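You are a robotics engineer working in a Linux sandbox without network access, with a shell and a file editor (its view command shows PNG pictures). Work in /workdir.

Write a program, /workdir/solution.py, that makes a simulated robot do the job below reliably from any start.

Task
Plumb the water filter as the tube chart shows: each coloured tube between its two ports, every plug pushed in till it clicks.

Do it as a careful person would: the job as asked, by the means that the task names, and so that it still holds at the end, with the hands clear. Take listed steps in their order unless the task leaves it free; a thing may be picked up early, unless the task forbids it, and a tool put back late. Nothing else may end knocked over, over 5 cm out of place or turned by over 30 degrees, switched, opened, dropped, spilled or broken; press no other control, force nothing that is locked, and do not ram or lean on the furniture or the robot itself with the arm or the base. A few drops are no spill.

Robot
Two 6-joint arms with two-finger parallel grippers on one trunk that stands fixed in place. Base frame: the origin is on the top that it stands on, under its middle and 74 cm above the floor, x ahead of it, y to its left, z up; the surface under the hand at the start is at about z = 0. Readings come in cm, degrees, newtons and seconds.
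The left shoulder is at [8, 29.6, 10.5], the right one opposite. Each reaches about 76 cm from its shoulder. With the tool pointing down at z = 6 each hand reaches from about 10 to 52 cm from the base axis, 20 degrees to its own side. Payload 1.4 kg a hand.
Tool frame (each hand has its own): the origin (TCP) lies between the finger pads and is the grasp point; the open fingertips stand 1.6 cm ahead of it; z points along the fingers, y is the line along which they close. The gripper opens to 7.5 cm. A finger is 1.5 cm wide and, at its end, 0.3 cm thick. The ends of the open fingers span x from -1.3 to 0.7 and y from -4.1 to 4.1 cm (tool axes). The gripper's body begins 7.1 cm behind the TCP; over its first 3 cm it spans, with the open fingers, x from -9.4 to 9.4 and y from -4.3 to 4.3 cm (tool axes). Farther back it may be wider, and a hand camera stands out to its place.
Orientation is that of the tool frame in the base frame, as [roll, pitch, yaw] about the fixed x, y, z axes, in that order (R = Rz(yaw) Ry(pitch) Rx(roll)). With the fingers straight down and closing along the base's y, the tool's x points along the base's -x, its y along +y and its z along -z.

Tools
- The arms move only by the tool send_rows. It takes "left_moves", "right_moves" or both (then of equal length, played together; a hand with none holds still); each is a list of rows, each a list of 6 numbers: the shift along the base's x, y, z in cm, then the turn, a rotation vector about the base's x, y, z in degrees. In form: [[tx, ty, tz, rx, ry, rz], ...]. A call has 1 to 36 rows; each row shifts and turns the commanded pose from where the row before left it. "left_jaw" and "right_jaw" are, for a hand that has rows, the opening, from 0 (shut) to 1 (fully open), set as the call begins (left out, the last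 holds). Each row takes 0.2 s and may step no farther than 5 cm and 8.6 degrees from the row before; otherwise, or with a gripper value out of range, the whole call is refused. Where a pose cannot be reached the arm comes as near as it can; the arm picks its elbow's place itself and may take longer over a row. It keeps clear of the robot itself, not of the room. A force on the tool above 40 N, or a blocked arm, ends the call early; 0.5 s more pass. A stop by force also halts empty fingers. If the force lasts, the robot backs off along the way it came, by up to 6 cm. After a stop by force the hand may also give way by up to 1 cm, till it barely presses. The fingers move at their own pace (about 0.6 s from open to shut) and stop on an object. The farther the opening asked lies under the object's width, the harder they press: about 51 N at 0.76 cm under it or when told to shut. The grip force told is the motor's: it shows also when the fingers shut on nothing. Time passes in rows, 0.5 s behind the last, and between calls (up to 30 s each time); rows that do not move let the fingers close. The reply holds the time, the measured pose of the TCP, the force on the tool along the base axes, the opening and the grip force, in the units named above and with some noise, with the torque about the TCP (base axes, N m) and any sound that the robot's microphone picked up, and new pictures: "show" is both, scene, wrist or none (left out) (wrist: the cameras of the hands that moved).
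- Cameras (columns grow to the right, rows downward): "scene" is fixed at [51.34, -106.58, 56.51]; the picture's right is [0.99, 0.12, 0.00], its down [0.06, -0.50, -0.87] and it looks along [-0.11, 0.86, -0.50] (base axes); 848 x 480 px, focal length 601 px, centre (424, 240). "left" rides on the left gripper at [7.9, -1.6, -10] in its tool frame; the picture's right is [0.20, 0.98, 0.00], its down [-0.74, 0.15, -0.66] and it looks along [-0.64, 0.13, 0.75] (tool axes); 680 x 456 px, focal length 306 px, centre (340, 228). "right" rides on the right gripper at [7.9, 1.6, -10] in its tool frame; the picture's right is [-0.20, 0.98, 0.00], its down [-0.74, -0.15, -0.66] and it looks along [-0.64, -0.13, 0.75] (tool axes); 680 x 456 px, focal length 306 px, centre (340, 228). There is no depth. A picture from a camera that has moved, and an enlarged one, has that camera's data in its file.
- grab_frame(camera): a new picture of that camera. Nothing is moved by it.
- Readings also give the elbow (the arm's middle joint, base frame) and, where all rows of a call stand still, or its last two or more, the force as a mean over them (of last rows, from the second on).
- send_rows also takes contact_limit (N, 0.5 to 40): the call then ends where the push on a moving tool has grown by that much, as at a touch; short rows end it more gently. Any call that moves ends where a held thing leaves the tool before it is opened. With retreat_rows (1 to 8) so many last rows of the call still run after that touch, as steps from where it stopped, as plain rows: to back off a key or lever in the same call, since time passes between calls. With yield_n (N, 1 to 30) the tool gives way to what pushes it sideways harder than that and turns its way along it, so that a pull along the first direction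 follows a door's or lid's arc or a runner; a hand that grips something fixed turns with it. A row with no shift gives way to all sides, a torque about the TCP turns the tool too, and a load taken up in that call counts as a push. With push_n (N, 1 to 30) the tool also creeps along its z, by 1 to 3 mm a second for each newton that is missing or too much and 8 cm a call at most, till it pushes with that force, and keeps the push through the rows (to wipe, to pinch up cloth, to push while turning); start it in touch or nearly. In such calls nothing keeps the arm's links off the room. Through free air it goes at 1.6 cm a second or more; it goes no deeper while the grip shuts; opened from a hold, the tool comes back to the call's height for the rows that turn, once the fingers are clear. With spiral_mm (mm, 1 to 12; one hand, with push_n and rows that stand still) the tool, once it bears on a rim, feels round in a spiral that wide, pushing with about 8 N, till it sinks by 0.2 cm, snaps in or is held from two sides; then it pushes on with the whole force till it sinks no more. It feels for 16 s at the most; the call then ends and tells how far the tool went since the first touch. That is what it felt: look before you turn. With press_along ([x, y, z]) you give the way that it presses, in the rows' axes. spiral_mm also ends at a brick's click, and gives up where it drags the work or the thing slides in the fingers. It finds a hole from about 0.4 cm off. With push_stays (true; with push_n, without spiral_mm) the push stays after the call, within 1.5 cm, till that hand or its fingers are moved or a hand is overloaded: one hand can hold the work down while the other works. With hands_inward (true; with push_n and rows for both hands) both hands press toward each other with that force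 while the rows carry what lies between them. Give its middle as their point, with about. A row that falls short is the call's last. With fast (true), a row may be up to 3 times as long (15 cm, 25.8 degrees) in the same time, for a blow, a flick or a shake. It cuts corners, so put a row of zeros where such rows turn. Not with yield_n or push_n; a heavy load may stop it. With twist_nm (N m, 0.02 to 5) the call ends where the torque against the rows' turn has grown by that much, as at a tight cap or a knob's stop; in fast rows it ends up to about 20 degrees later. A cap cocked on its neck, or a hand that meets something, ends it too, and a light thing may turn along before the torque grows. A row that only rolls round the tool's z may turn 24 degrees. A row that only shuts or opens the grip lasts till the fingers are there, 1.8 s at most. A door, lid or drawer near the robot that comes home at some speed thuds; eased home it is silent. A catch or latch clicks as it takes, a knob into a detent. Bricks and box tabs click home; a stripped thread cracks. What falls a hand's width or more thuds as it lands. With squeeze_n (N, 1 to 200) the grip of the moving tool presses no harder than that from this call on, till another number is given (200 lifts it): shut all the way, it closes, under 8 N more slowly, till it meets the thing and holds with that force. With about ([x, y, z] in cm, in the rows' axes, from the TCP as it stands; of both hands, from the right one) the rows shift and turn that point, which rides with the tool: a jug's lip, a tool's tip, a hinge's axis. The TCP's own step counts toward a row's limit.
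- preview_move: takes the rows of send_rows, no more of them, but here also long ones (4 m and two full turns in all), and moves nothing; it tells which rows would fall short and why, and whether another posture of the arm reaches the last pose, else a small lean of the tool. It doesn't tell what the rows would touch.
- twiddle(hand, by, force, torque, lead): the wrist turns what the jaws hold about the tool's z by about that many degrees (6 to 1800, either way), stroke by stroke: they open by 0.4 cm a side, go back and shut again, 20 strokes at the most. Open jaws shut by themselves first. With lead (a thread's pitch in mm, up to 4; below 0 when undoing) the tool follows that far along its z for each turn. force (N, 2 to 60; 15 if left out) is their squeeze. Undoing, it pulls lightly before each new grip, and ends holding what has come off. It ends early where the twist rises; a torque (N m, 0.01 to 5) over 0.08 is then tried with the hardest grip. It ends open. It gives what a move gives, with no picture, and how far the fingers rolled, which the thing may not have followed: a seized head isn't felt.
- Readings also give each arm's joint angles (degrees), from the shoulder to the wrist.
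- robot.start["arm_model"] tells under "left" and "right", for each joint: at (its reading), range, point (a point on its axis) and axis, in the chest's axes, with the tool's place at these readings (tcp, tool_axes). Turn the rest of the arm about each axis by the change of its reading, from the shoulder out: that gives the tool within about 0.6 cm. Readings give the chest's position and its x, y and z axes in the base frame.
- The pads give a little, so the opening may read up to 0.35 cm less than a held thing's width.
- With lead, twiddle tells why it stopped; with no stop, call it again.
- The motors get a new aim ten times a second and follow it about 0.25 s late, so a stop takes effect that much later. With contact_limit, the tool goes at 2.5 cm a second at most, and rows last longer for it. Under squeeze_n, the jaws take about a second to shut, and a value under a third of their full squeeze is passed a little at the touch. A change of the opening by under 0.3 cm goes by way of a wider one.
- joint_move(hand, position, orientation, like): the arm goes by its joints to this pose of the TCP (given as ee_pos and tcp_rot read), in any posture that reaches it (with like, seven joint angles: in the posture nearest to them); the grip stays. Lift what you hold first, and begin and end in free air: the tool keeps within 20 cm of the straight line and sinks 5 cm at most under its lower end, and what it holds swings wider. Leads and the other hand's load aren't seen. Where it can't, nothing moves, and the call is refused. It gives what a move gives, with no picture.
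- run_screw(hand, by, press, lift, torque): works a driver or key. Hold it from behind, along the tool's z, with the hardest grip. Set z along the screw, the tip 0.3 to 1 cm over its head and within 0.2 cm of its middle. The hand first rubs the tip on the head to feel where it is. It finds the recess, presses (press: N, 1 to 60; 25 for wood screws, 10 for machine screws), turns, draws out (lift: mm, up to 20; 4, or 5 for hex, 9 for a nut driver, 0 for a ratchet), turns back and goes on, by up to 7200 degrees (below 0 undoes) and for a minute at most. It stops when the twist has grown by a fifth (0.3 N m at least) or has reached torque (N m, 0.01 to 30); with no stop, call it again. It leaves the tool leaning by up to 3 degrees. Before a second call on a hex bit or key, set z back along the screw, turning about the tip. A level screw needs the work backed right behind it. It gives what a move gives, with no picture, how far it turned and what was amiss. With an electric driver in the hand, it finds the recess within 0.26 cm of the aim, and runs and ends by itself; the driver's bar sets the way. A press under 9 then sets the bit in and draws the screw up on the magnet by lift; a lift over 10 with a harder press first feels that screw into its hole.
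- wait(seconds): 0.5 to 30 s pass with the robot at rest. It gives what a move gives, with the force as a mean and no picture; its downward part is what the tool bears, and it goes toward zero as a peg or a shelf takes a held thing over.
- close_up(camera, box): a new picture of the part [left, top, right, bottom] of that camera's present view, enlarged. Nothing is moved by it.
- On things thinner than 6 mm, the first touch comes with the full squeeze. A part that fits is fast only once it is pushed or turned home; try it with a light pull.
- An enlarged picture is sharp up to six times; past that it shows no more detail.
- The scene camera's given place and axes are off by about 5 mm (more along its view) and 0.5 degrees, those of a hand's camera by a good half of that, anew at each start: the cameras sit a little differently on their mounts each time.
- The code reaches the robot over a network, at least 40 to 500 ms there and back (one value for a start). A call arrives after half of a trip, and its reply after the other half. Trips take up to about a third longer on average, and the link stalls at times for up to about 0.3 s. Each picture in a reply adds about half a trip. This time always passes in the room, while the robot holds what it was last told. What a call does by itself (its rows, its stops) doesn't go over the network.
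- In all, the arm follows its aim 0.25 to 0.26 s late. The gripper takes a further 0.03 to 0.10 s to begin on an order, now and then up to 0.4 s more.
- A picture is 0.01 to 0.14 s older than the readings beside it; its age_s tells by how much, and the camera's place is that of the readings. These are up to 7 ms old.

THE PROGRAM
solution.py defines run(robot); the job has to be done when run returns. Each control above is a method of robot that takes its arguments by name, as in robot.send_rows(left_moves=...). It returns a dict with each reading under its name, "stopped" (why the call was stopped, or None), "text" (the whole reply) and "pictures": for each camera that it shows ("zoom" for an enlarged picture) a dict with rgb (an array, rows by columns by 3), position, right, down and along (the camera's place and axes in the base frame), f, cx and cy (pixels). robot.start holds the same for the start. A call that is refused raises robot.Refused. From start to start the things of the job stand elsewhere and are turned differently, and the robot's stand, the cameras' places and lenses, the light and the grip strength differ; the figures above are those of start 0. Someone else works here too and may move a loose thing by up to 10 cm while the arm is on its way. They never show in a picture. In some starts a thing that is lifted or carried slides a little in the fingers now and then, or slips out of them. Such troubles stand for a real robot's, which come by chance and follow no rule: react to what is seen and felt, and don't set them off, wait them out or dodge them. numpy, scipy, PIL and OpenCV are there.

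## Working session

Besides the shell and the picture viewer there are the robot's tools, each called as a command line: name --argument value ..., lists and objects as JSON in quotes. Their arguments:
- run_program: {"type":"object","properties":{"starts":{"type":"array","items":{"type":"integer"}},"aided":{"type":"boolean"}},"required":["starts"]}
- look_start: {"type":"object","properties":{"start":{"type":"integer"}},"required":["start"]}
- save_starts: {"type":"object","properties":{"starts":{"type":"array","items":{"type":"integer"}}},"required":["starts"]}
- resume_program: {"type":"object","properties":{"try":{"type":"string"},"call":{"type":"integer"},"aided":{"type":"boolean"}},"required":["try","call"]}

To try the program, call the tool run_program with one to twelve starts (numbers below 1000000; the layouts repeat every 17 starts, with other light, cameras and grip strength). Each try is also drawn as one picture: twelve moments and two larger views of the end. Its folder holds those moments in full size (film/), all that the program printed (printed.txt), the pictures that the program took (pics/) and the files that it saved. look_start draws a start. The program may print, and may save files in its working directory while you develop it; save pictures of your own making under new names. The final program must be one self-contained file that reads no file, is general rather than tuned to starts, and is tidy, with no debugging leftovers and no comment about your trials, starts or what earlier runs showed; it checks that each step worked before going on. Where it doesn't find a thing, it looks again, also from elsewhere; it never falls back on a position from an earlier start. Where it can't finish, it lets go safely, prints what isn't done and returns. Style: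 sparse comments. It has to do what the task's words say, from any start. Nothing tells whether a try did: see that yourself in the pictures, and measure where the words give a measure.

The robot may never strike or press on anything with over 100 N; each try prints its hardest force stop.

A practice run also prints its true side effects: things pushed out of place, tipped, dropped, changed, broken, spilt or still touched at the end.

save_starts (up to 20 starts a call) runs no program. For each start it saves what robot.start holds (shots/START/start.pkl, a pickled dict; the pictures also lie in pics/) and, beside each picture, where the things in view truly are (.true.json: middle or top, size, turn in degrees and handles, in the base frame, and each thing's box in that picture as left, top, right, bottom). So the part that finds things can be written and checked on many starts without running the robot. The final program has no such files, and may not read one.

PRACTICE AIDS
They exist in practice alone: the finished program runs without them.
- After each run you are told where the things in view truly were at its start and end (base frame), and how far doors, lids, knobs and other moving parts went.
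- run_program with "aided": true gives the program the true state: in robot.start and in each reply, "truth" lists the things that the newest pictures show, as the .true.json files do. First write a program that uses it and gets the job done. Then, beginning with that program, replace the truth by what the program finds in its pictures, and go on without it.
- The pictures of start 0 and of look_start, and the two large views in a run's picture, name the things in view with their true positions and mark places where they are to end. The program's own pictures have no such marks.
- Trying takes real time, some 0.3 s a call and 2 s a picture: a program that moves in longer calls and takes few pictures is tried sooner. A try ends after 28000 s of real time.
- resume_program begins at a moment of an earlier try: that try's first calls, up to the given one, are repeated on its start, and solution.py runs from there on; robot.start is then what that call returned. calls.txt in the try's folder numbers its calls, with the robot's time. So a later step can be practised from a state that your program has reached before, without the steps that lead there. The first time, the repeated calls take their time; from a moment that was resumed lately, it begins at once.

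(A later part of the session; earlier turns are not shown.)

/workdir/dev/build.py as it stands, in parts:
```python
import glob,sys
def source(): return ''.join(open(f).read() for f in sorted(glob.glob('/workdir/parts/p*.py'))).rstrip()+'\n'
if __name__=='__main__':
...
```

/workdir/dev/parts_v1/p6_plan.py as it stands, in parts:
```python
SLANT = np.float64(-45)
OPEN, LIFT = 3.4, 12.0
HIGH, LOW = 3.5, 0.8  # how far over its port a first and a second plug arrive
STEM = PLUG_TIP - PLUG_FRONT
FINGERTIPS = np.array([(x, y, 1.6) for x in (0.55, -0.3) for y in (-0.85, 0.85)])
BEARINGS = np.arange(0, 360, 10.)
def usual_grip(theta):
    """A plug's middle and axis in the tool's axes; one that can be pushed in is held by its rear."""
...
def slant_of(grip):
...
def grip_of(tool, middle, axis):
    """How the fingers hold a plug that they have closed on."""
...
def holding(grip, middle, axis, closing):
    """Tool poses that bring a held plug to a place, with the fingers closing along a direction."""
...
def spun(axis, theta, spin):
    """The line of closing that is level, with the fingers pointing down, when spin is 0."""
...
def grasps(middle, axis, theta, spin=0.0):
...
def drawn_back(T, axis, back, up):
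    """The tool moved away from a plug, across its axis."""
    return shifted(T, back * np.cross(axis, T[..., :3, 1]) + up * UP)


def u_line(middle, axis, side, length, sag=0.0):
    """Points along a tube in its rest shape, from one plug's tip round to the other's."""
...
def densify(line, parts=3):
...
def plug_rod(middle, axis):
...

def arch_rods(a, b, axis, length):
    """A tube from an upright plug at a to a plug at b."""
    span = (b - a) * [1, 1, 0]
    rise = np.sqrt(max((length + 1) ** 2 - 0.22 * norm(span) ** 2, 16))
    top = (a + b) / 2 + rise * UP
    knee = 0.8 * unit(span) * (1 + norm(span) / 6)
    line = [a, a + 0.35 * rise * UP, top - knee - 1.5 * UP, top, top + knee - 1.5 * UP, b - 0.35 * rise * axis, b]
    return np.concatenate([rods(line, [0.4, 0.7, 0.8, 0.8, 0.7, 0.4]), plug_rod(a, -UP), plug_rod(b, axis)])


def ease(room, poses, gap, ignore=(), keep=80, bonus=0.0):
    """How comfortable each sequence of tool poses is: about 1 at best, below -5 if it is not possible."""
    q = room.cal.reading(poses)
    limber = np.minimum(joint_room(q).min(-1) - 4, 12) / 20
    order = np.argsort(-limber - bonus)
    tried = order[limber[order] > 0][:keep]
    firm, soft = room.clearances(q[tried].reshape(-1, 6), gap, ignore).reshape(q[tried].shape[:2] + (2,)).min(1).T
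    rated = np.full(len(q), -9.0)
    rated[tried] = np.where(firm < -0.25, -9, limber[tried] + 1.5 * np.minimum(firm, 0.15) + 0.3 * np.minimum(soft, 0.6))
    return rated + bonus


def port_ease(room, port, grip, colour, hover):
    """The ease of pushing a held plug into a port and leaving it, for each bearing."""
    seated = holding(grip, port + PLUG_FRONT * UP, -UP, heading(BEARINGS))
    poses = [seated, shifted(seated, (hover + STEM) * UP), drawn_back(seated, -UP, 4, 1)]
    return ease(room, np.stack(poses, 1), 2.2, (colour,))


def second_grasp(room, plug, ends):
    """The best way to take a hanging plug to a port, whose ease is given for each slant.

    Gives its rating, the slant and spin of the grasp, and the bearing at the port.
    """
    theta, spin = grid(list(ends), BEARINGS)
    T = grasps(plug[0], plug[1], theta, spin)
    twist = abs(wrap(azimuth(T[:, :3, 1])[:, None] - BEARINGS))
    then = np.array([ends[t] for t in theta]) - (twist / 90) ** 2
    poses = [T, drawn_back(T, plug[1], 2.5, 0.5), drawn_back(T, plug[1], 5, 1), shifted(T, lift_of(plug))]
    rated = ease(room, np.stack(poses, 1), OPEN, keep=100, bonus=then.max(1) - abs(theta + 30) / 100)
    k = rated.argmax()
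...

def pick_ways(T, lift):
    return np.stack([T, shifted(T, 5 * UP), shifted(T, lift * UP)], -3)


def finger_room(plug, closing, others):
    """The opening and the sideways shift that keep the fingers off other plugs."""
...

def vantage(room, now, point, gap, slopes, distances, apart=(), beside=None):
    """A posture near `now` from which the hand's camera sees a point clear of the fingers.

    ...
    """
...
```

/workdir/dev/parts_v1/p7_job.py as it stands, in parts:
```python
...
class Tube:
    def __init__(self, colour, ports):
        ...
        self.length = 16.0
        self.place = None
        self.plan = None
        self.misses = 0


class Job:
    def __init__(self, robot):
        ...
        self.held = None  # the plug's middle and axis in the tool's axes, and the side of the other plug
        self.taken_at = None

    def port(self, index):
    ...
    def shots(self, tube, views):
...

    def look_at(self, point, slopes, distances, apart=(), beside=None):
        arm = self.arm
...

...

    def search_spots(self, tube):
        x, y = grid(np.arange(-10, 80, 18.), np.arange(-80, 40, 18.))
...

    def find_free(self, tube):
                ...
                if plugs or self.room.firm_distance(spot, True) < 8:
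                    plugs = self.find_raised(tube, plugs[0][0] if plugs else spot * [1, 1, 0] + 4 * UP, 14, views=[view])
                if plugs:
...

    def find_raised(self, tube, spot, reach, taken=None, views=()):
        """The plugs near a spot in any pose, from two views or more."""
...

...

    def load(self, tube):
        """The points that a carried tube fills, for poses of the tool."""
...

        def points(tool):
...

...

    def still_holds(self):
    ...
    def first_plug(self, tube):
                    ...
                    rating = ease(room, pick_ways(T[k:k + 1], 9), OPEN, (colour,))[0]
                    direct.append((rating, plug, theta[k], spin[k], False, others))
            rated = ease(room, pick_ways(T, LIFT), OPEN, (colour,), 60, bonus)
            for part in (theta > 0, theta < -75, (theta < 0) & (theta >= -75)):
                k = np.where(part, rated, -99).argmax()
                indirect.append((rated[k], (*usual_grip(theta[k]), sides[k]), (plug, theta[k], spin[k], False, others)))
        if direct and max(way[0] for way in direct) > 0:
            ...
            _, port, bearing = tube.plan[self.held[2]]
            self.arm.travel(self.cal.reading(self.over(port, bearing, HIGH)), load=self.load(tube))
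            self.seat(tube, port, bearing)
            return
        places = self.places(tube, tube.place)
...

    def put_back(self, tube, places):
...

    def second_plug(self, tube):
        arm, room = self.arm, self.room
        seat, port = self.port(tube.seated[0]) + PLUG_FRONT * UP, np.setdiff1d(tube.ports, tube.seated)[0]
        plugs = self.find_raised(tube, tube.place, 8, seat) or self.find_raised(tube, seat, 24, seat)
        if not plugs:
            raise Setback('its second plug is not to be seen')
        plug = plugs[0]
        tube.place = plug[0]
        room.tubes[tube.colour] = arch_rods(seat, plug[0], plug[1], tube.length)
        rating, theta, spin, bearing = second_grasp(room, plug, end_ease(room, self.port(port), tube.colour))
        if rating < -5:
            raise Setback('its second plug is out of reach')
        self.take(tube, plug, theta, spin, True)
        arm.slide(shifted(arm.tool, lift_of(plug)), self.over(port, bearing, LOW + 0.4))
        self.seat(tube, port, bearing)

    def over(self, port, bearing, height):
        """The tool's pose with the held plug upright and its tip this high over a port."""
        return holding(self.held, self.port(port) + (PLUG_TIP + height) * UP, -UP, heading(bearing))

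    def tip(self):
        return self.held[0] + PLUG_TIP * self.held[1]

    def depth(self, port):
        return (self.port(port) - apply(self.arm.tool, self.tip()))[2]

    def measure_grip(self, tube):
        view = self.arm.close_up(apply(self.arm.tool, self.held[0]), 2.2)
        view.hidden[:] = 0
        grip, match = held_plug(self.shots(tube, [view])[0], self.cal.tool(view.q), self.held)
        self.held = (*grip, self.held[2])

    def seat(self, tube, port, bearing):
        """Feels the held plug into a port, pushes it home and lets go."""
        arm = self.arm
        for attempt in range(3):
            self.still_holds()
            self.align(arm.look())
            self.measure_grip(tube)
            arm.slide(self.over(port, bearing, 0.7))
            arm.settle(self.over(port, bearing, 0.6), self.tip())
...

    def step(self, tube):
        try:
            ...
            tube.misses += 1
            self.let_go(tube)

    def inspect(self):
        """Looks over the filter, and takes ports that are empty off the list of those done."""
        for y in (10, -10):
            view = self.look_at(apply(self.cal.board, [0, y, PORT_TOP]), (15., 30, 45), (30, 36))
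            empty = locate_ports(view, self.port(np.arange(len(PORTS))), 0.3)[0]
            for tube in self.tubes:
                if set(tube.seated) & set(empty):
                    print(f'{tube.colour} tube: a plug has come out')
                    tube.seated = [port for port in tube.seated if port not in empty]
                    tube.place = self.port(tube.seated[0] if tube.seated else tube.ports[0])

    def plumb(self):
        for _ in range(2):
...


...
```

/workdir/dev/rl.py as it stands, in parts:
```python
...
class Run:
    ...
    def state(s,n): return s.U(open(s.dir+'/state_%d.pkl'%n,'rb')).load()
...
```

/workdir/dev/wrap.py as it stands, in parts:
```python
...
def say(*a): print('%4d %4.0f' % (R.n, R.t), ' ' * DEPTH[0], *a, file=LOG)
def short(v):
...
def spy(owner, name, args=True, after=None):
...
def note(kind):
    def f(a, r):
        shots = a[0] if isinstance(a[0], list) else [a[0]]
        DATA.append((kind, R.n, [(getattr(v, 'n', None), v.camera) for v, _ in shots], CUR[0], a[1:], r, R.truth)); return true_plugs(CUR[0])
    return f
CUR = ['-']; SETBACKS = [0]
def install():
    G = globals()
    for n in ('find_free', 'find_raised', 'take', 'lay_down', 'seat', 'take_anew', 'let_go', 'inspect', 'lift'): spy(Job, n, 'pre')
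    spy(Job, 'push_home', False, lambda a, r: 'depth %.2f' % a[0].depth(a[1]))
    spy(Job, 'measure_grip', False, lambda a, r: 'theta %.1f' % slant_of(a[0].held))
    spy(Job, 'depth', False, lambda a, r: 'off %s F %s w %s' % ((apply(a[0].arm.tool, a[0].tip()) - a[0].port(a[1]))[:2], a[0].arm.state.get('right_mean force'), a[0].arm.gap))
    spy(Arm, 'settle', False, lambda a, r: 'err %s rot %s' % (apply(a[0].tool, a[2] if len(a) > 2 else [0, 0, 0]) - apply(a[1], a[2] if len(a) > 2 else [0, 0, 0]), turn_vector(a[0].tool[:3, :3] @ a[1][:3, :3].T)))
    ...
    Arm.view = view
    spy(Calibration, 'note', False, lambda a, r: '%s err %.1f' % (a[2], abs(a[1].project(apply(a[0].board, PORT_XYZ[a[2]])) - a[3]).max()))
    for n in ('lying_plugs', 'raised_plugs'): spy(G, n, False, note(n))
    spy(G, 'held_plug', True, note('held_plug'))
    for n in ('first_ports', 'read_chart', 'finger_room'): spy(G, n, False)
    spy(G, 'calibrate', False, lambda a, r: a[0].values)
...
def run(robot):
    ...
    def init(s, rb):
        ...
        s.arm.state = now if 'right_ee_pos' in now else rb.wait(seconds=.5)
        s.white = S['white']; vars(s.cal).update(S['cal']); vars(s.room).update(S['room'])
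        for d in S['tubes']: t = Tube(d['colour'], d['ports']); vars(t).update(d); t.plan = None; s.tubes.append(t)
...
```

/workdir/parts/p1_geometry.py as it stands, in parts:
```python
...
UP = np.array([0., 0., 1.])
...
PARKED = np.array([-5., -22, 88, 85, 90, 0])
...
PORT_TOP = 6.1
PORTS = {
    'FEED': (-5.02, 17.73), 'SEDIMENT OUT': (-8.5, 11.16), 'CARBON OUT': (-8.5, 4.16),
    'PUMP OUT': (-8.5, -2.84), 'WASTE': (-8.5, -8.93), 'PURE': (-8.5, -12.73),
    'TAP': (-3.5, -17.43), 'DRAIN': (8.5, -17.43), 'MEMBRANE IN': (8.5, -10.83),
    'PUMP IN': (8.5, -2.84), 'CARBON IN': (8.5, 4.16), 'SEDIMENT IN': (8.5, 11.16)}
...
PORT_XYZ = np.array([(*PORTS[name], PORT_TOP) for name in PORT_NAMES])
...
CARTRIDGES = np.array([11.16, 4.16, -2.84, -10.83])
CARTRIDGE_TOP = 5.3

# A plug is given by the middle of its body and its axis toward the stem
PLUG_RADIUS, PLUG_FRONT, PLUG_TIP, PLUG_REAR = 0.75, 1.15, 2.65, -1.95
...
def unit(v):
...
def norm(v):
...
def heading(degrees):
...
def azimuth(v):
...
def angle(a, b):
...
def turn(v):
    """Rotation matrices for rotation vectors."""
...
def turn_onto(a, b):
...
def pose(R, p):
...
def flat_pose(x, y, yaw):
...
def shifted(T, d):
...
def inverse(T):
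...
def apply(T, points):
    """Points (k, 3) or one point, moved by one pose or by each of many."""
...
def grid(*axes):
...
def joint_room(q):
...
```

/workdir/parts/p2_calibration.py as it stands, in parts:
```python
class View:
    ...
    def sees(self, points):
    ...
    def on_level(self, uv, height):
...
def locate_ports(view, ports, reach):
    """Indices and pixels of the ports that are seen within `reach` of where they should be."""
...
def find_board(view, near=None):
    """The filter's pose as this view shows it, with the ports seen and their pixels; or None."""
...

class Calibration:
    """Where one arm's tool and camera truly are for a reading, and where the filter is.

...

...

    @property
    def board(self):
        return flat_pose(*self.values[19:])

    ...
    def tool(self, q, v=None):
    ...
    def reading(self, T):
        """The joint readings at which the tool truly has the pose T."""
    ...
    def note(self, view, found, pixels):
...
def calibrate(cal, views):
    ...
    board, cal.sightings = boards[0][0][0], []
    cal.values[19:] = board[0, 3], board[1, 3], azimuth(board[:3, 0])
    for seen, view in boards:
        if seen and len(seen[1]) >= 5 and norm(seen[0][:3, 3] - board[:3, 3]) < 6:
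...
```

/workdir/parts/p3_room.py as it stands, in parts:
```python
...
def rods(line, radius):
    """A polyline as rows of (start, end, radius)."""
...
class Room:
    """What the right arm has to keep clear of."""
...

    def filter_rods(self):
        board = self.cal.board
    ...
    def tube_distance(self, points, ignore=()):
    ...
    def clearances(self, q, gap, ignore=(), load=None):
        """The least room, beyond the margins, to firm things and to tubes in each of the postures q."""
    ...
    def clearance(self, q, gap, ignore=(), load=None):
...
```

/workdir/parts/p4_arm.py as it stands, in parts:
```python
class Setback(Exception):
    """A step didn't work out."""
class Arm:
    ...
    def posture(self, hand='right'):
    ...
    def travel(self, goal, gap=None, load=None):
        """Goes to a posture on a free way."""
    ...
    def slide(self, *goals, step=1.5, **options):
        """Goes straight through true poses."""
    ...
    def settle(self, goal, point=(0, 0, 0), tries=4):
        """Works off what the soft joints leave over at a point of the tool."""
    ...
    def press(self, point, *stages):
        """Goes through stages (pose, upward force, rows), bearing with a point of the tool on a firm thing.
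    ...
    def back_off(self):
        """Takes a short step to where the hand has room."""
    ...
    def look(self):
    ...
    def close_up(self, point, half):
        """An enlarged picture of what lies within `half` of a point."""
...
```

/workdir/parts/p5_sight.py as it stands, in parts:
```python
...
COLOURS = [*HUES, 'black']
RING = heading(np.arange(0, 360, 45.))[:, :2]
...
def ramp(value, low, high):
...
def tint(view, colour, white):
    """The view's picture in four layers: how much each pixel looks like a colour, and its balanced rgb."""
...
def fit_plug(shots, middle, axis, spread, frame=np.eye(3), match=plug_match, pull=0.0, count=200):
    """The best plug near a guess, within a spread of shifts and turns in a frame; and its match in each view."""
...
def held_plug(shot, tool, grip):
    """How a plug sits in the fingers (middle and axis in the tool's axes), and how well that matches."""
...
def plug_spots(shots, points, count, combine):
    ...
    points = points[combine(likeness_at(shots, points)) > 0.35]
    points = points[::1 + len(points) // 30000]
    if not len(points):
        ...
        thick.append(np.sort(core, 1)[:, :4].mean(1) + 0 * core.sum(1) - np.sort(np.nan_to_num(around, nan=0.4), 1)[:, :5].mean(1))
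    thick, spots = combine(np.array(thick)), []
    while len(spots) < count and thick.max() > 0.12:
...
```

```bash
cd /workdir; cat > dev/ed.py <<'E'
def sub(path, old, new, count=1):
    s=open(path).read(); assert old in s,(path,old[:60]); open(path,'w').write(s.replace(old,new,count))
def cut(path, a, b, new):
    s=open(path).read(); i=s.index(a); j=s.index(b,i) if b else len(s); open(path,'w').write(s[:i]+new+s[j:])
P1,P2,P3,P4,P5,P6,P7=['/workdir/parts/'+n for n in ('p1_geometry.py','p2_calibration.py','p3_room.py','p4_arm.py','p5_sight.py','p6_plan.py','p7_job.py')]
E
cd dev; python3 - <<'E'
from ed import *
sub(P5,"""    thick, spots = combine(np.array(thick)), []""","""    thick, spots = combine(np.array(thick) + 0 * likeness_at(shots, points[None])[:, 0]), []""")
sub(P5,"len(points) // 30000]","len(points) // 30000]")
sub(P3,"    def filter_rods(self):","""    def across(self, bearing):
        \"\"\"Directions that are given from the filter's x.\"\"\"
        return heading(bearing + azimuth(self.cal.board[:3, 0]))

    def filter_rods(self):""")
sub(P1,"\nCARTRIDGE_TOP = 5.3","")
sub(P6,"HIGH, LOW = 3.5, 0.8  # how far over its port a first and a second plug arrive","HIGH, LOW, BEHIND = 3.5, 1.5, 2.5  # how far over its port a first and a second plug arrive, and how far behind it\nON_CREST, HANGING = 8.6, 5.25  # the heights at which the free plug of a half plugged tube rests")
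sub(P6,"return shifted(T, back * np.cross(axis, T[..., :3, 1]) + up * UP)","return shifted(T, np.asarray(back)[..., None] * np.cross(axis, T[..., :3, 1]) + np.asarray(up)[..., None] * UP)")
cut(P6,"def arch_rods","def pick_ways",'''def arch_rods(a, b, axis, length):
    """The space in and under a tube from an upright plug at a to a plug at b, whose end makes the last two rods."""
    span = (b - a) * [1, 1, 0]
    rise = np.sqrt(max(length ** 2 - 0.2 * norm(span) ** 2, 16))
    level = np.array([[0.4], [0.6], [0.82], [1]])
    lean = -axis * [1, 1, 0] * 0.25 / max(norm(axis[:2]), 0.25)
    middle = (a + b) / 2 + rise * (level * UP + level ** 1.3 * lean)
    half = np.array([[0.44], [0.36], [0.22], [0.02]]) * span + np.array([[0.3], [0.6], [1.1], [0.4]]) * unit(span)
    return np.concatenate([rods([a, *(middle - half), *(middle + half)[::-1]], 0.7),
                           np.c_[middle - half, middle + half, np.full(4, 0.3)][:3],
                           rods([middle[0] + half[0], b], 0.5), plug_rod(b, axis)])


def ease(room, poses, gap, ignore=(), keep=80, bonus=0.0):
    """How comfortable each sequence of tool poses is: about 1 at best, below -5 if it is not possible."""
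    q = room.cal.reading(poses)
    limber = np.minimum(joint_room(q).min(-1) - 4, 12) / 20
    order = np.argsort(-limber - bonus)
    tried = order[limber[order] > 0][:keep]
    firm, soft = room.clearances(q[tried].reshape(-1, 6), gap, ignore).reshape(q[tried].shape[:2] + (2,)).min(1).T
    rated = np.full(len(q), -9.0)
    rated[tried] = np.where(firm < -0.25, -9, limber[tried] + 1.5 * np.minimum(firm, 0.2) + 0.3 * np.minimum(soft, 0.6)
                            + 0.4 * np.minimum(soft + 0.6, 0))
    return rated + bonus


def port_ease(room, port, grip, colour, hover):
    """The ease of pushing a held plug into a port and leaving it, for each bearing."""
    seated = holding(grip, port + PLUG_FRONT * UP, -UP, room.across(BEARINGS))
    poses = [seated, *(drawn_back(seated, -UP, *step) for step in ((0, hover + STEM), (BEHIND, hover + STEM), (4, 1)))]
    return ease(room, np.stack(poses, 1), 2.2, (colour,))


def way_out(room, T, axis, gap):
    """Poses by which the hand draws back from a standing plug till it is clear of the tubes."""
    back, up = grid([4., 5.5, 7, 9], [0.5, 2, 4.5])
    part = np.array([0.3, 0.6, 1])
    poses = drawn_back(T, axis, back[:, None] * part, up[:, None] * part ** 2)
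    q = room.cal.reading(poses)
    free = room.clearances(q.reshape(-1, 6), gap).reshape(-1, 3, 2)
    rated = (3 * np.minimum(free[..., 0].min(1), 0.2) + np.minimum(free[:, -1].min(1), 1.2) - 0.05 * np.hypot(back, up)
             + 0.5 * np.minimum(joint_room(q).min(1) - 3, 0))
    return poses[rated.argmax()]


def lift_of(plug):
    return max(PORT_TOP + PLUG_TIP + LOW - plug[0][2], 0.8) * UP


def second_grasp(room, colour, seat, plug, length, ends):
    """The best way to take a hanging plug to a port, whose ease is given for each slant.

    Gives its rating, the slant and spin of the grasp, and the bearing at the port.
    """
    room = copy.copy(room)
    room.tubes = {**room.tubes, colour: np.r_[arch_rods(seat, *plug[:2], length)[:-2], plug_rod(seat, -UP)]}
    theta, spin = grid(list(ends), BEARINGS)
    T = grasps(plug[0], plug[1], theta, spin)
    twist = angle(T[:, None, :3, 1] * [1, 1, 0], room.across(BEARINGS))
    then = np.array([ends[t] for t in theta]) - (twist / 90) ** 2
    poses = [T, drawn_back(T, plug[1], 2.5, 0.3), drawn_back(T, plug[1], 5, 1), shifted(T, lift_of(plug))]
    rated = ease(room, np.stack(poses, 1), OPEN, keep=100, bonus=then.max(1) - abs(theta + 36) / 100)
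    k = rated.argmax()
    return rated[k], theta[k], spin[k], BEARINGS[then[k].argmax()]


def end_ease(room, port, colour):
    return {theta: port_ease(room, port, usual_grip(theta), colour, LOW) for theta in np.arange(-45, -14, 5.)}


def rest_places(room, seat, away):
    """Where the free plug may come to rest beside a seated one: on a cartridge's crest, or hanging lower."""
    x, y, _ = apply(inverse(room.cal.board), seat + 4.3 * away)
    crest = CARTRIDGES[abs(CARTRIDGES - y).argmin()]
    off = abs(y - crest) if abs(x) < 6.8 else 9
    places = [(x, y, ON_CREST)] * int(off < 1.2) + [(x, y + max(3 - off, 0) * np.sign(y - crest), HANGING)] * int(off > 0.5)
    return apply(room.cal.board, places)


def first_ports(room, colour, ports, length):
    """For either side (along the tool's y) that the other plug may be on: a rating, a port and a bearing."""
    places = apply(room.cal.board, PORT_XYZ[ports])
    ends, best = [end_ease(room, place, colour) for place in places], {}
    for k in (0, 1):
        seat, first = places[k] + PLUG_FRONT * UP, port_ease(room, places[k], usual_grip(SLANT), colour, HIGH)
        for side in (1, -1):
            away = side * room.across(BEARINGS)
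            crowd = room.tube_distance(densify(u_line(seat, -UP, away, length)), (colour,)).min(1)
            rated = first + 0.3 * np.minimum(crowd - 2, 0) - (angle(away, places[1 - k] - places[k]) / 80) ** 2
            rests = [rest_places(room, seat, direction) for direction in away]
            promise = rated + 0.2 * np.array([rest[:, 2].mean() for rest in rests])
            for j in [j for j in np.argsort(-promise)[:3] if rated[j] > -2]:
                axis = unit(-UP - 0.15 * away[j])
                then = [max(second_grasp(room, colour, seat, (rest, axis), length, ends[1 - k])[0], -3) for rest in rests[j]]
                best[side] = max(best.get(side, (-9,)), (rated[j] + np.mean(then), ports[k], BEARINGS[j]))
    return best


''')
cut(P6,"def vantage",None,'''def vantage(room, now, gap, points, slopes, distances, apart=(), ignore=(), wide=False):
    """A posture near `now` from which the hand's camera sees these points, and not as the eyes `apart` do.

    With wide, they may lie toward a side of the picture.
    """
    bearing, slope, distance = grid(np.arange(0, 360, 15.), slopes, distances)
    toward = -(np.sin(np.radians(slope))[:, None] * heading(bearing) + np.cos(np.radians(slope))[:, None] * UP)
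    eyes = points.mean(0) - distance[:, None] * toward
    sight = points[:, None, None] + np.arange(1.5, 18)[:, None] * unit(eyes - points[:, None])[:, :, None]
    cost = 200 * ramp(room.distance(sight, ignore).min(2), 0.6, 0).mean(0) + 3 * (distance - min(distances))
    for eye in apart:
        cost += 8 * np.maximum(55 - angle(toward, points.mean(0) - eye), 0)
    k, roll, aside = grid(np.arange(len(eyes)), np.arange(0, 360, 20.), [0, -0.5, 0.5] if wide else [0])
    R = turn(toward[k] * roll[:, None]) @ turn_onto(unit([0, -0.36, 1] + aside[:, None] * [1, 0.1, 0]), toward[k])
    q = room.cal.reading(pose(R, eyes[k]) @ inverse(room.cal.mount))
    order = np.flatnonzero(joint_room(q) > 6)
    order = order[np.argsort((cost[k] + norm((q - now) * [1.5, 1, 1, 1, 1, 0.7]))[order])][:1500]
    for part in np.array_split(order, 1 + len(order) // 30):
        good = room.clearance(q[part], gap) > 2
        if good.any():
            return q[part[good.argmax()]]
    raise Setback('there is no place to look from')


''')

sub(P2,"""class Calibration:""",'''def match_board(view, board, empty, reach):
    """The filter's pose, near a guess, that fits the empty ports in a view; and how many of them agree."""
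    found, pixels = locate_ports(view, apply(board, PORT_XYZ[empty]), reach)
    if not len(found):
        return board, 0
    seen = view.on_level(pixels, PORT_TOP)

    def errors(v):
        return np.r_[(apply(board @ flat_pose(*v), PORT_XYZ[empty[found]]) - seen).ravel(), 0.02 * v[2]]

    fit = least_squares(errors, np.zeros(3), loss='soft_l1', f_scale=0.1)
    return board @ flat_pose(*fit.x), (norm(fit.fun[:-1].reshape(-1, 3)) < 0.25).sum()


class Calibration:''')
sub(P2,"""    @property
    def mount(self):""","""    @board.setter
    def board(self, T):
        self.values[19:] = T[0, 3], T[1, 3], azimuth(T[:3, 0])

    @property
    def mount(self):""")
sub(P2,"    cal.values[19:] = board[0, 3], board[1, 3], azimuth(board[:3, 0])\n","    cal.board = board\n")

sub(P7,"        self.place = None\n","        self.place = None\n        self.rests = None  # where the free plug may be once the other is seated\n")
cut(P7,"    def look_at(","    def search_spots",'''    def look_at(self, points, slopes, distances, *more):
        arm = self.arm
        arm.travel(vantage(self.room, arm.posture(), arm.gap, np.atleast_2d(points), slopes, distances, *more))
        view = arm.look()
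        self.follow_filter(view)
        return view

    def follow_filter(self, view):
        """Keeps up with the filter, should it have been moved; tells whether this view shows where it is."""
        empty, board = np.setdiff1d(np.arange(len(PORTS)), list(self.room.plugged)).astype(int), self.cal.board
        ports, eye = self.port(empty), view.camera[:3, 3]
        due = (view.sees(ports[:, None] + np.c_[RING, np.zeros(8)]).all(1) & (angle(eye - ports, UP) < 55)).sum()
        if due < 2:
            return False
        for reach in (0.5, 1.7, None):
            guess = board if reach else (find_board(view, board) or [None])[0]
            moved, agree = (None, 0) if guess is None else match_board(view, guess, empty, reach or 0.5)
            if agree >= max(2, due / 2) or (reach == 0.5 and agree >= due / 3):
                break
        else:
            return False
        change = moved @ inverse(board)
        if norm(apply(change, ports) - ports).min() > 0.3 and agree > 1:
            self.cal.board = moved
            for tube in self.tubes:
                tube.plan = None if norm(moved[:3, 3] - board[:3, 3]) > 1.5 else tube.plan
                if tube.seated:
                    parts, tube.rests = self.room.tubes[tube.colour], apply(change, tube.rests)
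                    parts[:, :6] = apply(change, parts[:, :6].reshape(-1, 3)).reshape(-1, 6)
        return True

''')
sub(P7,"self.find_raised(tube, plugs[0][0] if plugs else spot * [1, 1, 0] + 4 * UP, 14, views=[view])","self.find_raised(tube, [plugs[0][0] if plugs else spot * [1, 1, 0] + 4 * UP], 14, [view])")
cut(P7,"    def find_raised(","    def load(",'''    def find_raised(self, tube, spots, reach, views=()):
        """The loose plugs near these spots, in any pose, from two views or more."""
        views, spots = [filter_view(view, self.room) for view in views], np.array(spots)
        centre, distances = spots.mean(0), np.array([20, 24, 29]) * max(reach / 14, 1)
        while len(views) < 4:
            eyes = [view.camera[:3, 3] for view in views]
            view = self.look_at(np.r_[spots + 0.8 * UP, spots - 0.8 * UP], (30., 40, 52), distances, eyes, [tube.colour], reach < 10)
            views.append(filter_view(view, self.room))
            if len(views) > 1:
                plugs = raised_plugs(self.shots(tube, views), self.room, centre, reach, bool(tube.seated))
                if plugs and plugs[0][2] > (0.48 if tube.colour == 'black' else 0.6):
                    return plugs
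                spots = np.array([plug[0] for plug in plugs]) if plugs else spots
        return []

    def confirm(self, tube, plug, closing, lies):
        """Takes a last look at a plug from near by; gives its middle and axis."""
        view, (middle, axis) = self.arm.look(), plug[:2]
        steep = angle(view.camera[:3, 3] - middle, -axis) > 40
        frame = np.stack([axis, closing, np.cross(axis, closing)], 1)
        spread = [0.35 if steep else 0.05, 0.35, 0, 0, 0, 4] if lies else [0.03, 0.15, 0.15, 0, 0, 0]
        *seen, match = fit_plug(self.shots(tube, [view]), middle, axis, spread, frame, pull=0.005)
        if match[0] < 0.28 and tube.misses % 2 == 0:
            raise Setback('its plug is not where it was')
        return seen if lies and match[0] > 0.35 else (middle, axis)

    def close_on(self, T, middle, axis, side):
        arm = self.arm
        arm.settle(T, apply(inverse(T), middle), 3)
        if not 1.1 < arm.grip(0) < 1.6:
            raise Setback('the fingers missed its plug')
        self.held = (*grip_of(arm.tool, middle, axis), side)

    def take(self, tube, plug, theta, spin, others):
        """Takes a plug of a free tube from above."""
        closing = spun(plug[1], theta, spin)
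        gap, shift = finger_room(plug, closing, others)
        self.arm.travel(self.cal.reading(shifted(grasps(*plug[:2], theta, spin), shift + 5 * UP)), gap)
        middle, axis = self.confirm(tube, plug, closing, abs(plug[1][2]) < 0.1 and plug[0][2] < 1)
        T = shifted(grasps(middle, axis, theta, spin), shift)
        self.arm.slide(shifted(T, 0.7 * UP))
        self.close_on(T, middle, axis, np.sign((others[0][0] - middle) @ closing))

    def take_hanging(self, tube, plug, theta, spin):
        T = grasps(*plug[:2], theta, spin)
        way = way_out(self.room, T, plug[1], OPEN)[::-1]
        self.arm.travel(self.cal.reading(way[0]), OPEN)
        self.confirm(tube, plug, T[:3, 1], False)
        self.arm.slide(*way[1:], T, contact_limit=14)
        self.close_on(T, *plug[:2], 0)

''')
sub(P7,"plug, theta[k], spin[k], False, others))\n            rated","plug, theta[k], spin[k], others))\n            rated")
sub(P7,"(plug, theta[k], spin[k], False, others)","(plug, theta[k], spin[k], others)")
sub(P7,"self.cal.reading(self.over(port, bearing, HIGH))","self.cal.reading(self.over(self.port(port), bearing, HIGH, BEHIND))")
sub(P7,"            self.seat(tube, port, bearing)\n            return","            self.seat(tube, port, bearing, HIGH)\n            return")
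sub(P7,"        self.taken_at = None\n","")
cut(P7,"    def second_plug(","    def step(",'''    def second_plug(self, tube):
        arm, room = self.arm, self.room
        plugs = self.find_raised(tube, tube.rests, 7) or self.find_raised(tube, [self.seat_of(tube)], 24)
        if not plugs:
            raise Setback('its second plug is not to be seen')
        plug, seat, port = plugs[0], self.seat_of(tube), np.setdiff1d(tube.ports, tube.seated)[0]
        tube.rests = plug[0][None]
        room.tubes[tube.colour] = arch_rods(seat, *plug[:2], tube.length)
        ends = end_ease(room, self.port(port), tube.colour)
        rating, theta, spin, bearing = second_grasp(room, tube.colour, seat, plug, tube.length, ends)
        if rating < -5:
            raise Setback('its second plug is out of reach')
        self.take_hanging(tube, plug, theta, spin)
        arm.slide(shifted(arm.tool, lift_of(plug)), self.over(self.port(port), bearing, LOW, BEHIND))
        self.seat(tube, port, bearing, LOW)

    def seat_of(self, tube):
        return self.port(tube.seated[0]) + PLUG_FRONT * UP

    def over(self, hole, bearing, height, back=0.0):
        """The tool's pose with the held plug upright and its tip this high over a hole."""
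        T = holding(self.held, hole + (PLUG_TIP + height) * UP, -UP, self.room.across(bearing))
        return drawn_back(T, -UP, back, 0)

    def tip(self):
        return self.held[0] + PLUG_TIP * self.held[1]

    def depth(self):
        return PORT_TOP - apply(self.arm.tool, self.tip())[2]

    def sight_hole(self, tube, port):
        """Where the port's hole is seen from just behind it."""
        view, before = self.arm.look(), self.port(port)
        pixels = locate_ports(view, before[None], 0.6)[1]
        if len(pixels):
            return view.on_level(pixels[0], PORT_TOP)
        if not (self.follow_filter(view) or tube.misses) or norm(self.port(port) - before) > 1.5:
            raise Setback('its port is not where it was')
        return self.port(port)

    def measure_grip(self, tube):
        view = self.arm.close_up(apply(self.arm.tool, self.held[0]), 2.2)
        view.hidden[:] = 0
        grip, match = held_plug(self.shots(tube, [view])[0], self.cal.tool(view.q), self.held)
        self.held = (*grip, self.held[2])

    def seat(self, tube, port, bearing, height):
        """Feels the held plug into a port, pushes it home and lets go."""
        arm, room = self.arm, self.room
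        self.still_holds()
        hole = self.sight_hole(tube, port)
        self.measure_grip(tube)
        arm.slide(self.over(hole, bearing, height), self.over(hole, bearing, 0.6))
        self.push_home(self.find_hole(hole, bearing), bearing)
        arm.grip(3.0)
        tube.seated.append(port)
        seat, away = self.seat_of(tube), self.held[2] * room.across(bearing)
        tube.rests = rest_places(room, seat, away) if len(tube.seated) < 2 else hole[None] + PLUG_FRONT * UP
        tube.misses, self.held = 0, None
        room.tubes[tube.colour] = arch_rods(seat, tube.rests[0], unit(-UP - 0.15 * away), tube.length)
        way = way_out(room, arm.tool, -UP, arm.gap)
        room.plugged.add(port)
        arm.slide(*way)

    def find_hole(self, hole, bearing):
        """Pokes round where a hole should be till the stem sinks in; gives the place."""
        arm, tip = self.arm, self.tip()
        ahead, aside = self.room.across(bearing + np.array([90, 0]))
        x, y = grid(*[np.arange(-0.7, 0.71, 0.07)] * 2)
        spots, odds = hole + x[:, None] * ahead + y[:, None] * aside, (1 + (x / 0.25) ** 2 + (y / 0.16) ** 2) ** -2
        catch = np.exp(-(norm(spots[:, None] - spots) / 0.2) ** 2)
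        aim, arm.clicks = hole, 0
        for _ in range(10):
            above, below = self.over(aim, bearing, 0.45), self.over(aim, bearing, -0.45)
            arm.settle(above, tip, 2)
            arm.press(tip, (shifted(above, (arm.tool[2, 3] - above[2, 3]) * UP), 0, 0), (below, 0, 3), (below, 0, 1), (below, -8, 2))
            if self.depth() > 0.85:
                return aim
            self.still_holds()
            odds *= 1 - 0.9 * np.exp(-(norm((spots - apply(arm.tool, tip) - 0.15 * ahead)[:, :2]) / 0.19) ** 4)
            aim = spots[(catch @ odds).argmax()]
            arm.press(tip, (shifted(above, 0.3 * UP), 0, 3), (self.over(aim, bearing, 0.6), 0, 2))
        raise Setback('its plug did not find the hole')

    def push_home(self, hole, bearing):
        """Pushes a plug whose stem is in its hole till it clicks, and tries it with a light pull."""
        arm = self.arm
        for force in (21, 26, 29):
            seated = self.over(hole, bearing, -STEM)
            arm.press(self.tip(), (seated, -force, 4))
            if arm.clicks or force == 29:
                break
            self.take_anew(hole, bearing)
        pushed = self.depth()
        arm.press(self.tip(), (seated, 6 if arm.clicks else 11, 5))
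        holds = pushed - self.depth() < 1.4
        arm.press(self.tip(), (seated, 0, 2))
        if not holds:
            raise Setback('its plug did not click home')

    def take_anew(self, hole, bearing):
        """Lets a plug that stands askew in its hole right itself, and grips it again."""
        arm, middle = self.arm, hole + (PLUG_TIP - CATCH) * UP
        arm.press(self.tip(), (self.over(hole, bearing, -CATCH), 0, 4))
        arm.grip(2.2)
        self.close_on(holding(usual_grip(slant_of(self.held)), middle, -UP, self.room.across(bearing)), middle, -UP, self.held[2])
        arm.aim = self.cal.reading(self.over(hole, bearing, -CATCH))

    def hang_back(self, tube):
        """Brings a second plug back beside the first, onto a cartridge if there is one."""
        arm, seat = self.arm, self.seat_of(tube)
        here = apply(arm.tool, self.held[0])
        toward = azimuth(tube.rests[0] - seat) + np.arange(-60, 61, 5.)
        rests = np.concatenate([rest_places(self.room, seat, heading(a))[-1:] for a in toward])
        rest = rests[(norm(rests - tube.rests[0]) - 2 * rests[:, 2]).argmin()]
        arm.slide(*(shifted(arm.tool, step) for step in (2 * UP, (rest - here) * [1, 1, 0] + 2 * UP)))
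        tube.rests = rest[None]
        arm.slide(shifted(arm.tool, (max(rest[2], 7) - here[2] - 2) * UP), contact_limit=4)

    def let_go(self, tube):
        """Puts down what the hand holds and gets the hand clear."""
        arm = self.arm
        try:
            if self.held is not None and arm.gap > 1:
                if tube.seated:
                    self.hang_back(tube)
                else:
                    arm.slide(shifted(arm.tool, max(LIFT + 2 - arm.tool[2, 3], 0) * UP))
                    self.put_back(tube, self.places(tube, arm.tool[:3, 3]))
                    return
        except Setback:
            pass
        if self.held is not None and not tube.seated:
            tube.place = arm.tool[:3, 3] * [1, 1, 0] + PLUG_RADIUS * UP
        self.held = None
        arm.grip(3.0)
        arm.back_off()

''')
sub(P6,"STEM = PLUG_TIP - PLUG_FRONT\n","STEM, CATCH = PLUG_TIP - PLUG_FRONT, 1.05  # the stem's length, and how deep it goes before the click\n")
cut(P7,"    def inspect(","    def plumb(",'''    def inspect(self):
        """Looks over the filter, and takes ports that are empty off the list of those done."""
        for y in (10, -10):
            view = self.look_at(apply(self.cal.board, [0, y, PORT_TOP + 1]), (15., 30, 45), (30, 36), (), COLOURS)
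            empty = set(locate_ports(view, self.port(np.arange(len(PORTS))), 0.3)[0])
            self.room.plugged -= empty
            for tube in self.tubes:
                if set(tube.seated) & empty:
                    print(f'{tube.colour} tube: a plug has come out')
                    tube.place, tube.seated = self.seat_of(tube), [port for port in tube.seated if port not in empty]

''')
sub(P7,"""            self.let_go(tube)

    def inspect""","""            self.let_go(tube)
            if tube.misses % 2 == 0 or 'port' in str(setback):
                self.inspect()

    def inspect""")
s=open('wrap.py').read()
s=s.replace("'take', 'lay_down', 'seat', 'take_anew',","'take', 'take_hanging', 'lay_down', 'seat', 'take_anew', 'hang_back',")
s=s.replace("'depth %.2f' % a[0].depth(a[1]))","'')")
i=s.index("    spy(Job, 'depth'"); j=s.index("\n",i)
s=s[:i]+"""    def where(j):
        d = apply(j.arm.tool, j.tip()) - HOLE[0]; y = j.arm.tool[:3, 1]
        return 'f %.2f s %.2f F %s T %s w %s' % (d @ np.cross(UP, y), d @ y, j.arm.state.get('right_mean force'), j.arm.state['right_torque'], j.arm.gap)
    spy(Job, 'depth', False, lambda a, r: where(a[0]))
    def hole(a, r): HOLE[0] = r; return 'off %s' % (r - a[0].port(a[2]))
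    spy(Job, 'sight_hole', True, hole); spy(Job, 'follow_filter', False, lambda a, r: a[0].cal.values[19:])
    spy(Job, 'measure_grip', 'pre', lambda a, r: '')"""+s[j:]
s=s.replace("    spy(Job, 'measure_grip', False, lambda a, r: 'theta %.1f' % slant_of(a[0].held))\n","")
s=s.replace("\n    spy(Job, 'measure_grip', 'pre', lambda a, r: '')","")
s=s.replace("SETBACKS = [0]","SETBACKS = [0]; HOLE = [None]")
i=s.index("    spy(Calibration, 'note'"); j=s.index("\n",i); s=s[:i]+"    spy(Room, 'route', False, lambda a, r: '')"+s[j:]
s=s.replace("CUR[0], a[1:], r, R.truth))","CUR[0], [k for k in a[1:] if not isinstance(k, Room)], r, R.truth))")
s=s.replace("spy(G, 'held_plug', True, note('held_plug'))","spy(G, 'held_plug', False, lambda a, r: 'from %s th %.1f -> %.1f ' % (a[2][0], slant_of(a[2]), slant_of(r[0])) + note('held_plug')(a, r))")
s=s.replace("('first_ports', 'read_chart', 'finger_room')","('first_ports', 'read_chart')")
s=s.replace("    spy(Room, 'route', False, lambda a, r: '')\n","    sg = G['second_grasp']\n    def second(*a):\n        r = sg(*a)\n        if len(a[3]) == 3: say('second_grasp', short(r))\n        return r\n    G['second_grasp'] = second\n")
s=s.replace("vars(s.room).update(S['room'])","vars(s.room).update(S['room']); s.room.plugged = {p for t in S['tubes'] for p in t['seated']}")
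open('wrap.py','w').write(s)
E
rm -f resume.json; python3 build.py wrap.py; cat > h4.py <<'E'
from rl import *
import viz,time
R=Run('019'); S=R.state(163)
cal=Calibration('right',S['cal']['given_mount']); vars(cal).update(S['cal']); room=Room(cal,PARKED); vars(room).update(S['room']); room.plugged={0,11,1}
ims=[]
for ns in ((165,167),(171,174),(171,176),(171,174,176),(184,186),(184,188),(184,190),(184,186,188,190)):
    t=time.time(); views=[filter_view(R.view(n),room) for n in ns]; shots=[(v,tint(v,'orange',R.white)) for v in views]
    P=raised_plugs(shots,room,np.array([30.5,-13.4,6.75]),7,True); print(ns,P,'%.1fs'%(time.time()-t))
for d in R.D['data']:
    if d[0]=='view' and 17<d[1]<200 and d[2]['f']<400:
        v=R.view(d[1]); e=np.setdiff1d(np.arange(12),[p for p,n in ((11,50),(0,73),(1,161)) if n<d[1]]); ports=apply(cal.board,PORT_XYZ[e])
        due=(v.sees(ports[:, None] + np.c_[RING, np.zeros(8)]).all(1) & (angle(v.camera[:3,3] - ports, UP) < 55)).sum()
        b,n=match_board(v,cal.board,e,.5); print(d[1],due,n,(b-cal.board)[:2,3].round(2),end=' | ')
E
python3 h4.py; sed -n 1,60p g1.py
```

```text
(165, 167) [(array([ 30.53, -11.26,   5.22]), array([-0.17,  0.04, -0.98]), np.float64(0.5920143960619303))] 2.2s
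(171, 174) [(array([ 30.1 , -11.33,   5.4 ]), array([-0.54,  0.28, -0.79]), np.float64(0.6727291356143316)), (array([26.31, -9.66,  6.95]), array([ 0.01, -0.15, -0.99]), np.float64(0.5092176868567717))] 2.0s
(171, 176) [(array([ 30.49, -11.1 ,  11.27]), array([-0.17,  0.13, -0.98]), np.float64(0.47044012410528013)), (array([ 31.11, -11.35,  10.  ]), array([ 0.08,  0.11, -0.99]), np.float64(0.3981383028988833))] 1.3s
(171, 174, 176) [(array([ 30.07, -11.32,   5.43]), array([-0.54,  0.28, -0.79]), np.float64(0.6744151292871643)), (array([26.39, -9.71,  6.92]), array([-0.01, -0.14, -0.99]), np.float64(0.5093120175152398))] 2.7s
(184, 186) [(array([27.55, -8.87,  8.41]), array([-0.11, -0.37, -0.92]), np.float64(0.48392072136873393)), (array([28.38, -7.47, 12.44]), array([ 0.02, -0.15, -0.99]), np.float64(0.4755352864163794))] 1.8s
(184, 188) [(array([ 30.41, -11.53,   4.99]), array([ 0.05, -0.  , -1.  ]), np.float64(0.5406298894877314))] 1.1s
(184, 190) [(array([ 30.36, -11.72,   5.39]), array([-0.29,  0.23, -0.93]), np.float64(0.5468320579452044)), (array([28.47, -7.47, 11.76]), array([ 0.27, -0.55, -0.79]), np.float64(0.4187847748747274))] 1.9s
(184, 186, 188, 190) [(array([ 30.19, -11.46,   5.19]), array([-0.12,  0.07, -0.99]), np.float64(0.628364418927304))] 3.8s
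18 1 1 [-0.01 -0.06] | 20 0 0 [0. 0.] | 32 0 1 [-0.02  0.05] | 34 0 0 [0. 0.] | 41 3 3 [-0.01  0.09] | 54 4 4 [-0.12 -0.03] | 56 0 0 [0. 0.] | 59 1 1 [-0.09 -0.04] | 64 2 2 [-0.05 -0.02] | 77 0 0 [0. 0.] | 80 0 0 [0. 0.] | 91 0 0 [0. 0.] | 93 0 0 [0. 0.] | 99 1 1 [-0.17  0.14] | 108 0 0 [0. 0.] | 125 0 2 [-0.09 -0.05] | 127 0 0 [0. 0.] | 138 0 0 [0. 0.] | 140 0 0 [0. 0.] | 146 1 1 [-0.15  0.16] | 165 1 2 [-0.03 -0.02] | 167 1 1 [0.01 0.09] | 171 1 1 [-0.07  0.06] | 174 0 0 [0. 0.] | 176 0 0 [0. 0.] | 179 2 2 [0.04 0.11] | 184 1 1 [-0.03 -0.03] | 186 0 0 [0. 0.] | 188 0 0 [0. 0.] | 190 1 0 [0. 0.] | 193 0 0 [0. 0.] | 197 1 1 [-0.09 -0.02] | 199 1 1 [0.05 0.05] | from t1 import *
cals=pickle.load(open('cals.pkl','rb')); W=pickle.load(open('world.pkl','rb'))
CH={'red':[0,11],'orange':[1,10],'yellow':[2,9],'green':[3,8],'black':[4,7],'blue':[5,6]}
for s in (list(map(int,sys.argv[1:])) or sorted(W)):
    cal=cals[s][1]; room=Room(cal,PARKED); room.chart=W[s][1]; L={}
    for c,(pl,tr) in W[s][2].items():
        room.tubes[c]=np.concatenate([np.c_[tr,tr,np.full(len(tr),.55)]]+[plug_rod(*p[:2]) for p in pl]); L[c]=norm(tr-pl[0][0]).max()
    room.span_table(); print('start',s)
    for c,ports in CH.items():
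        t=time.time(); ln=L[c]-.7; best=first_ports(room,c,np.array(ports),ln); t1=time.time()-t
        side=max(best,key=best.get); t=time.time(); P=places_to_lay(room,c,ln,side,W[s][2][c][0][0][0]); t2=time.time()-t
        print(' %-6s L%.1f'%(c,ln),' '.join('%+d:%.2f p%d b%d'%(k,v[0],v[1],wrap(v[2]-cal.values[21])) for k,v in best.items()),'| places',len(P[0]),'%.2f'%P[2].max() if len(P[0]) else '',P[0][P[2].argmax()][:2] if len(P[0]) else '',P[1][P[2].argmax()] if len(P[0]) else '','%.1fs %.1fs'%(t1,t2))
        a,b=apply(cal.board,PORT_XYZ[ports])+1.15*UP; room.tubes[c]=arch_rods(a,b,-UP,ln)
```

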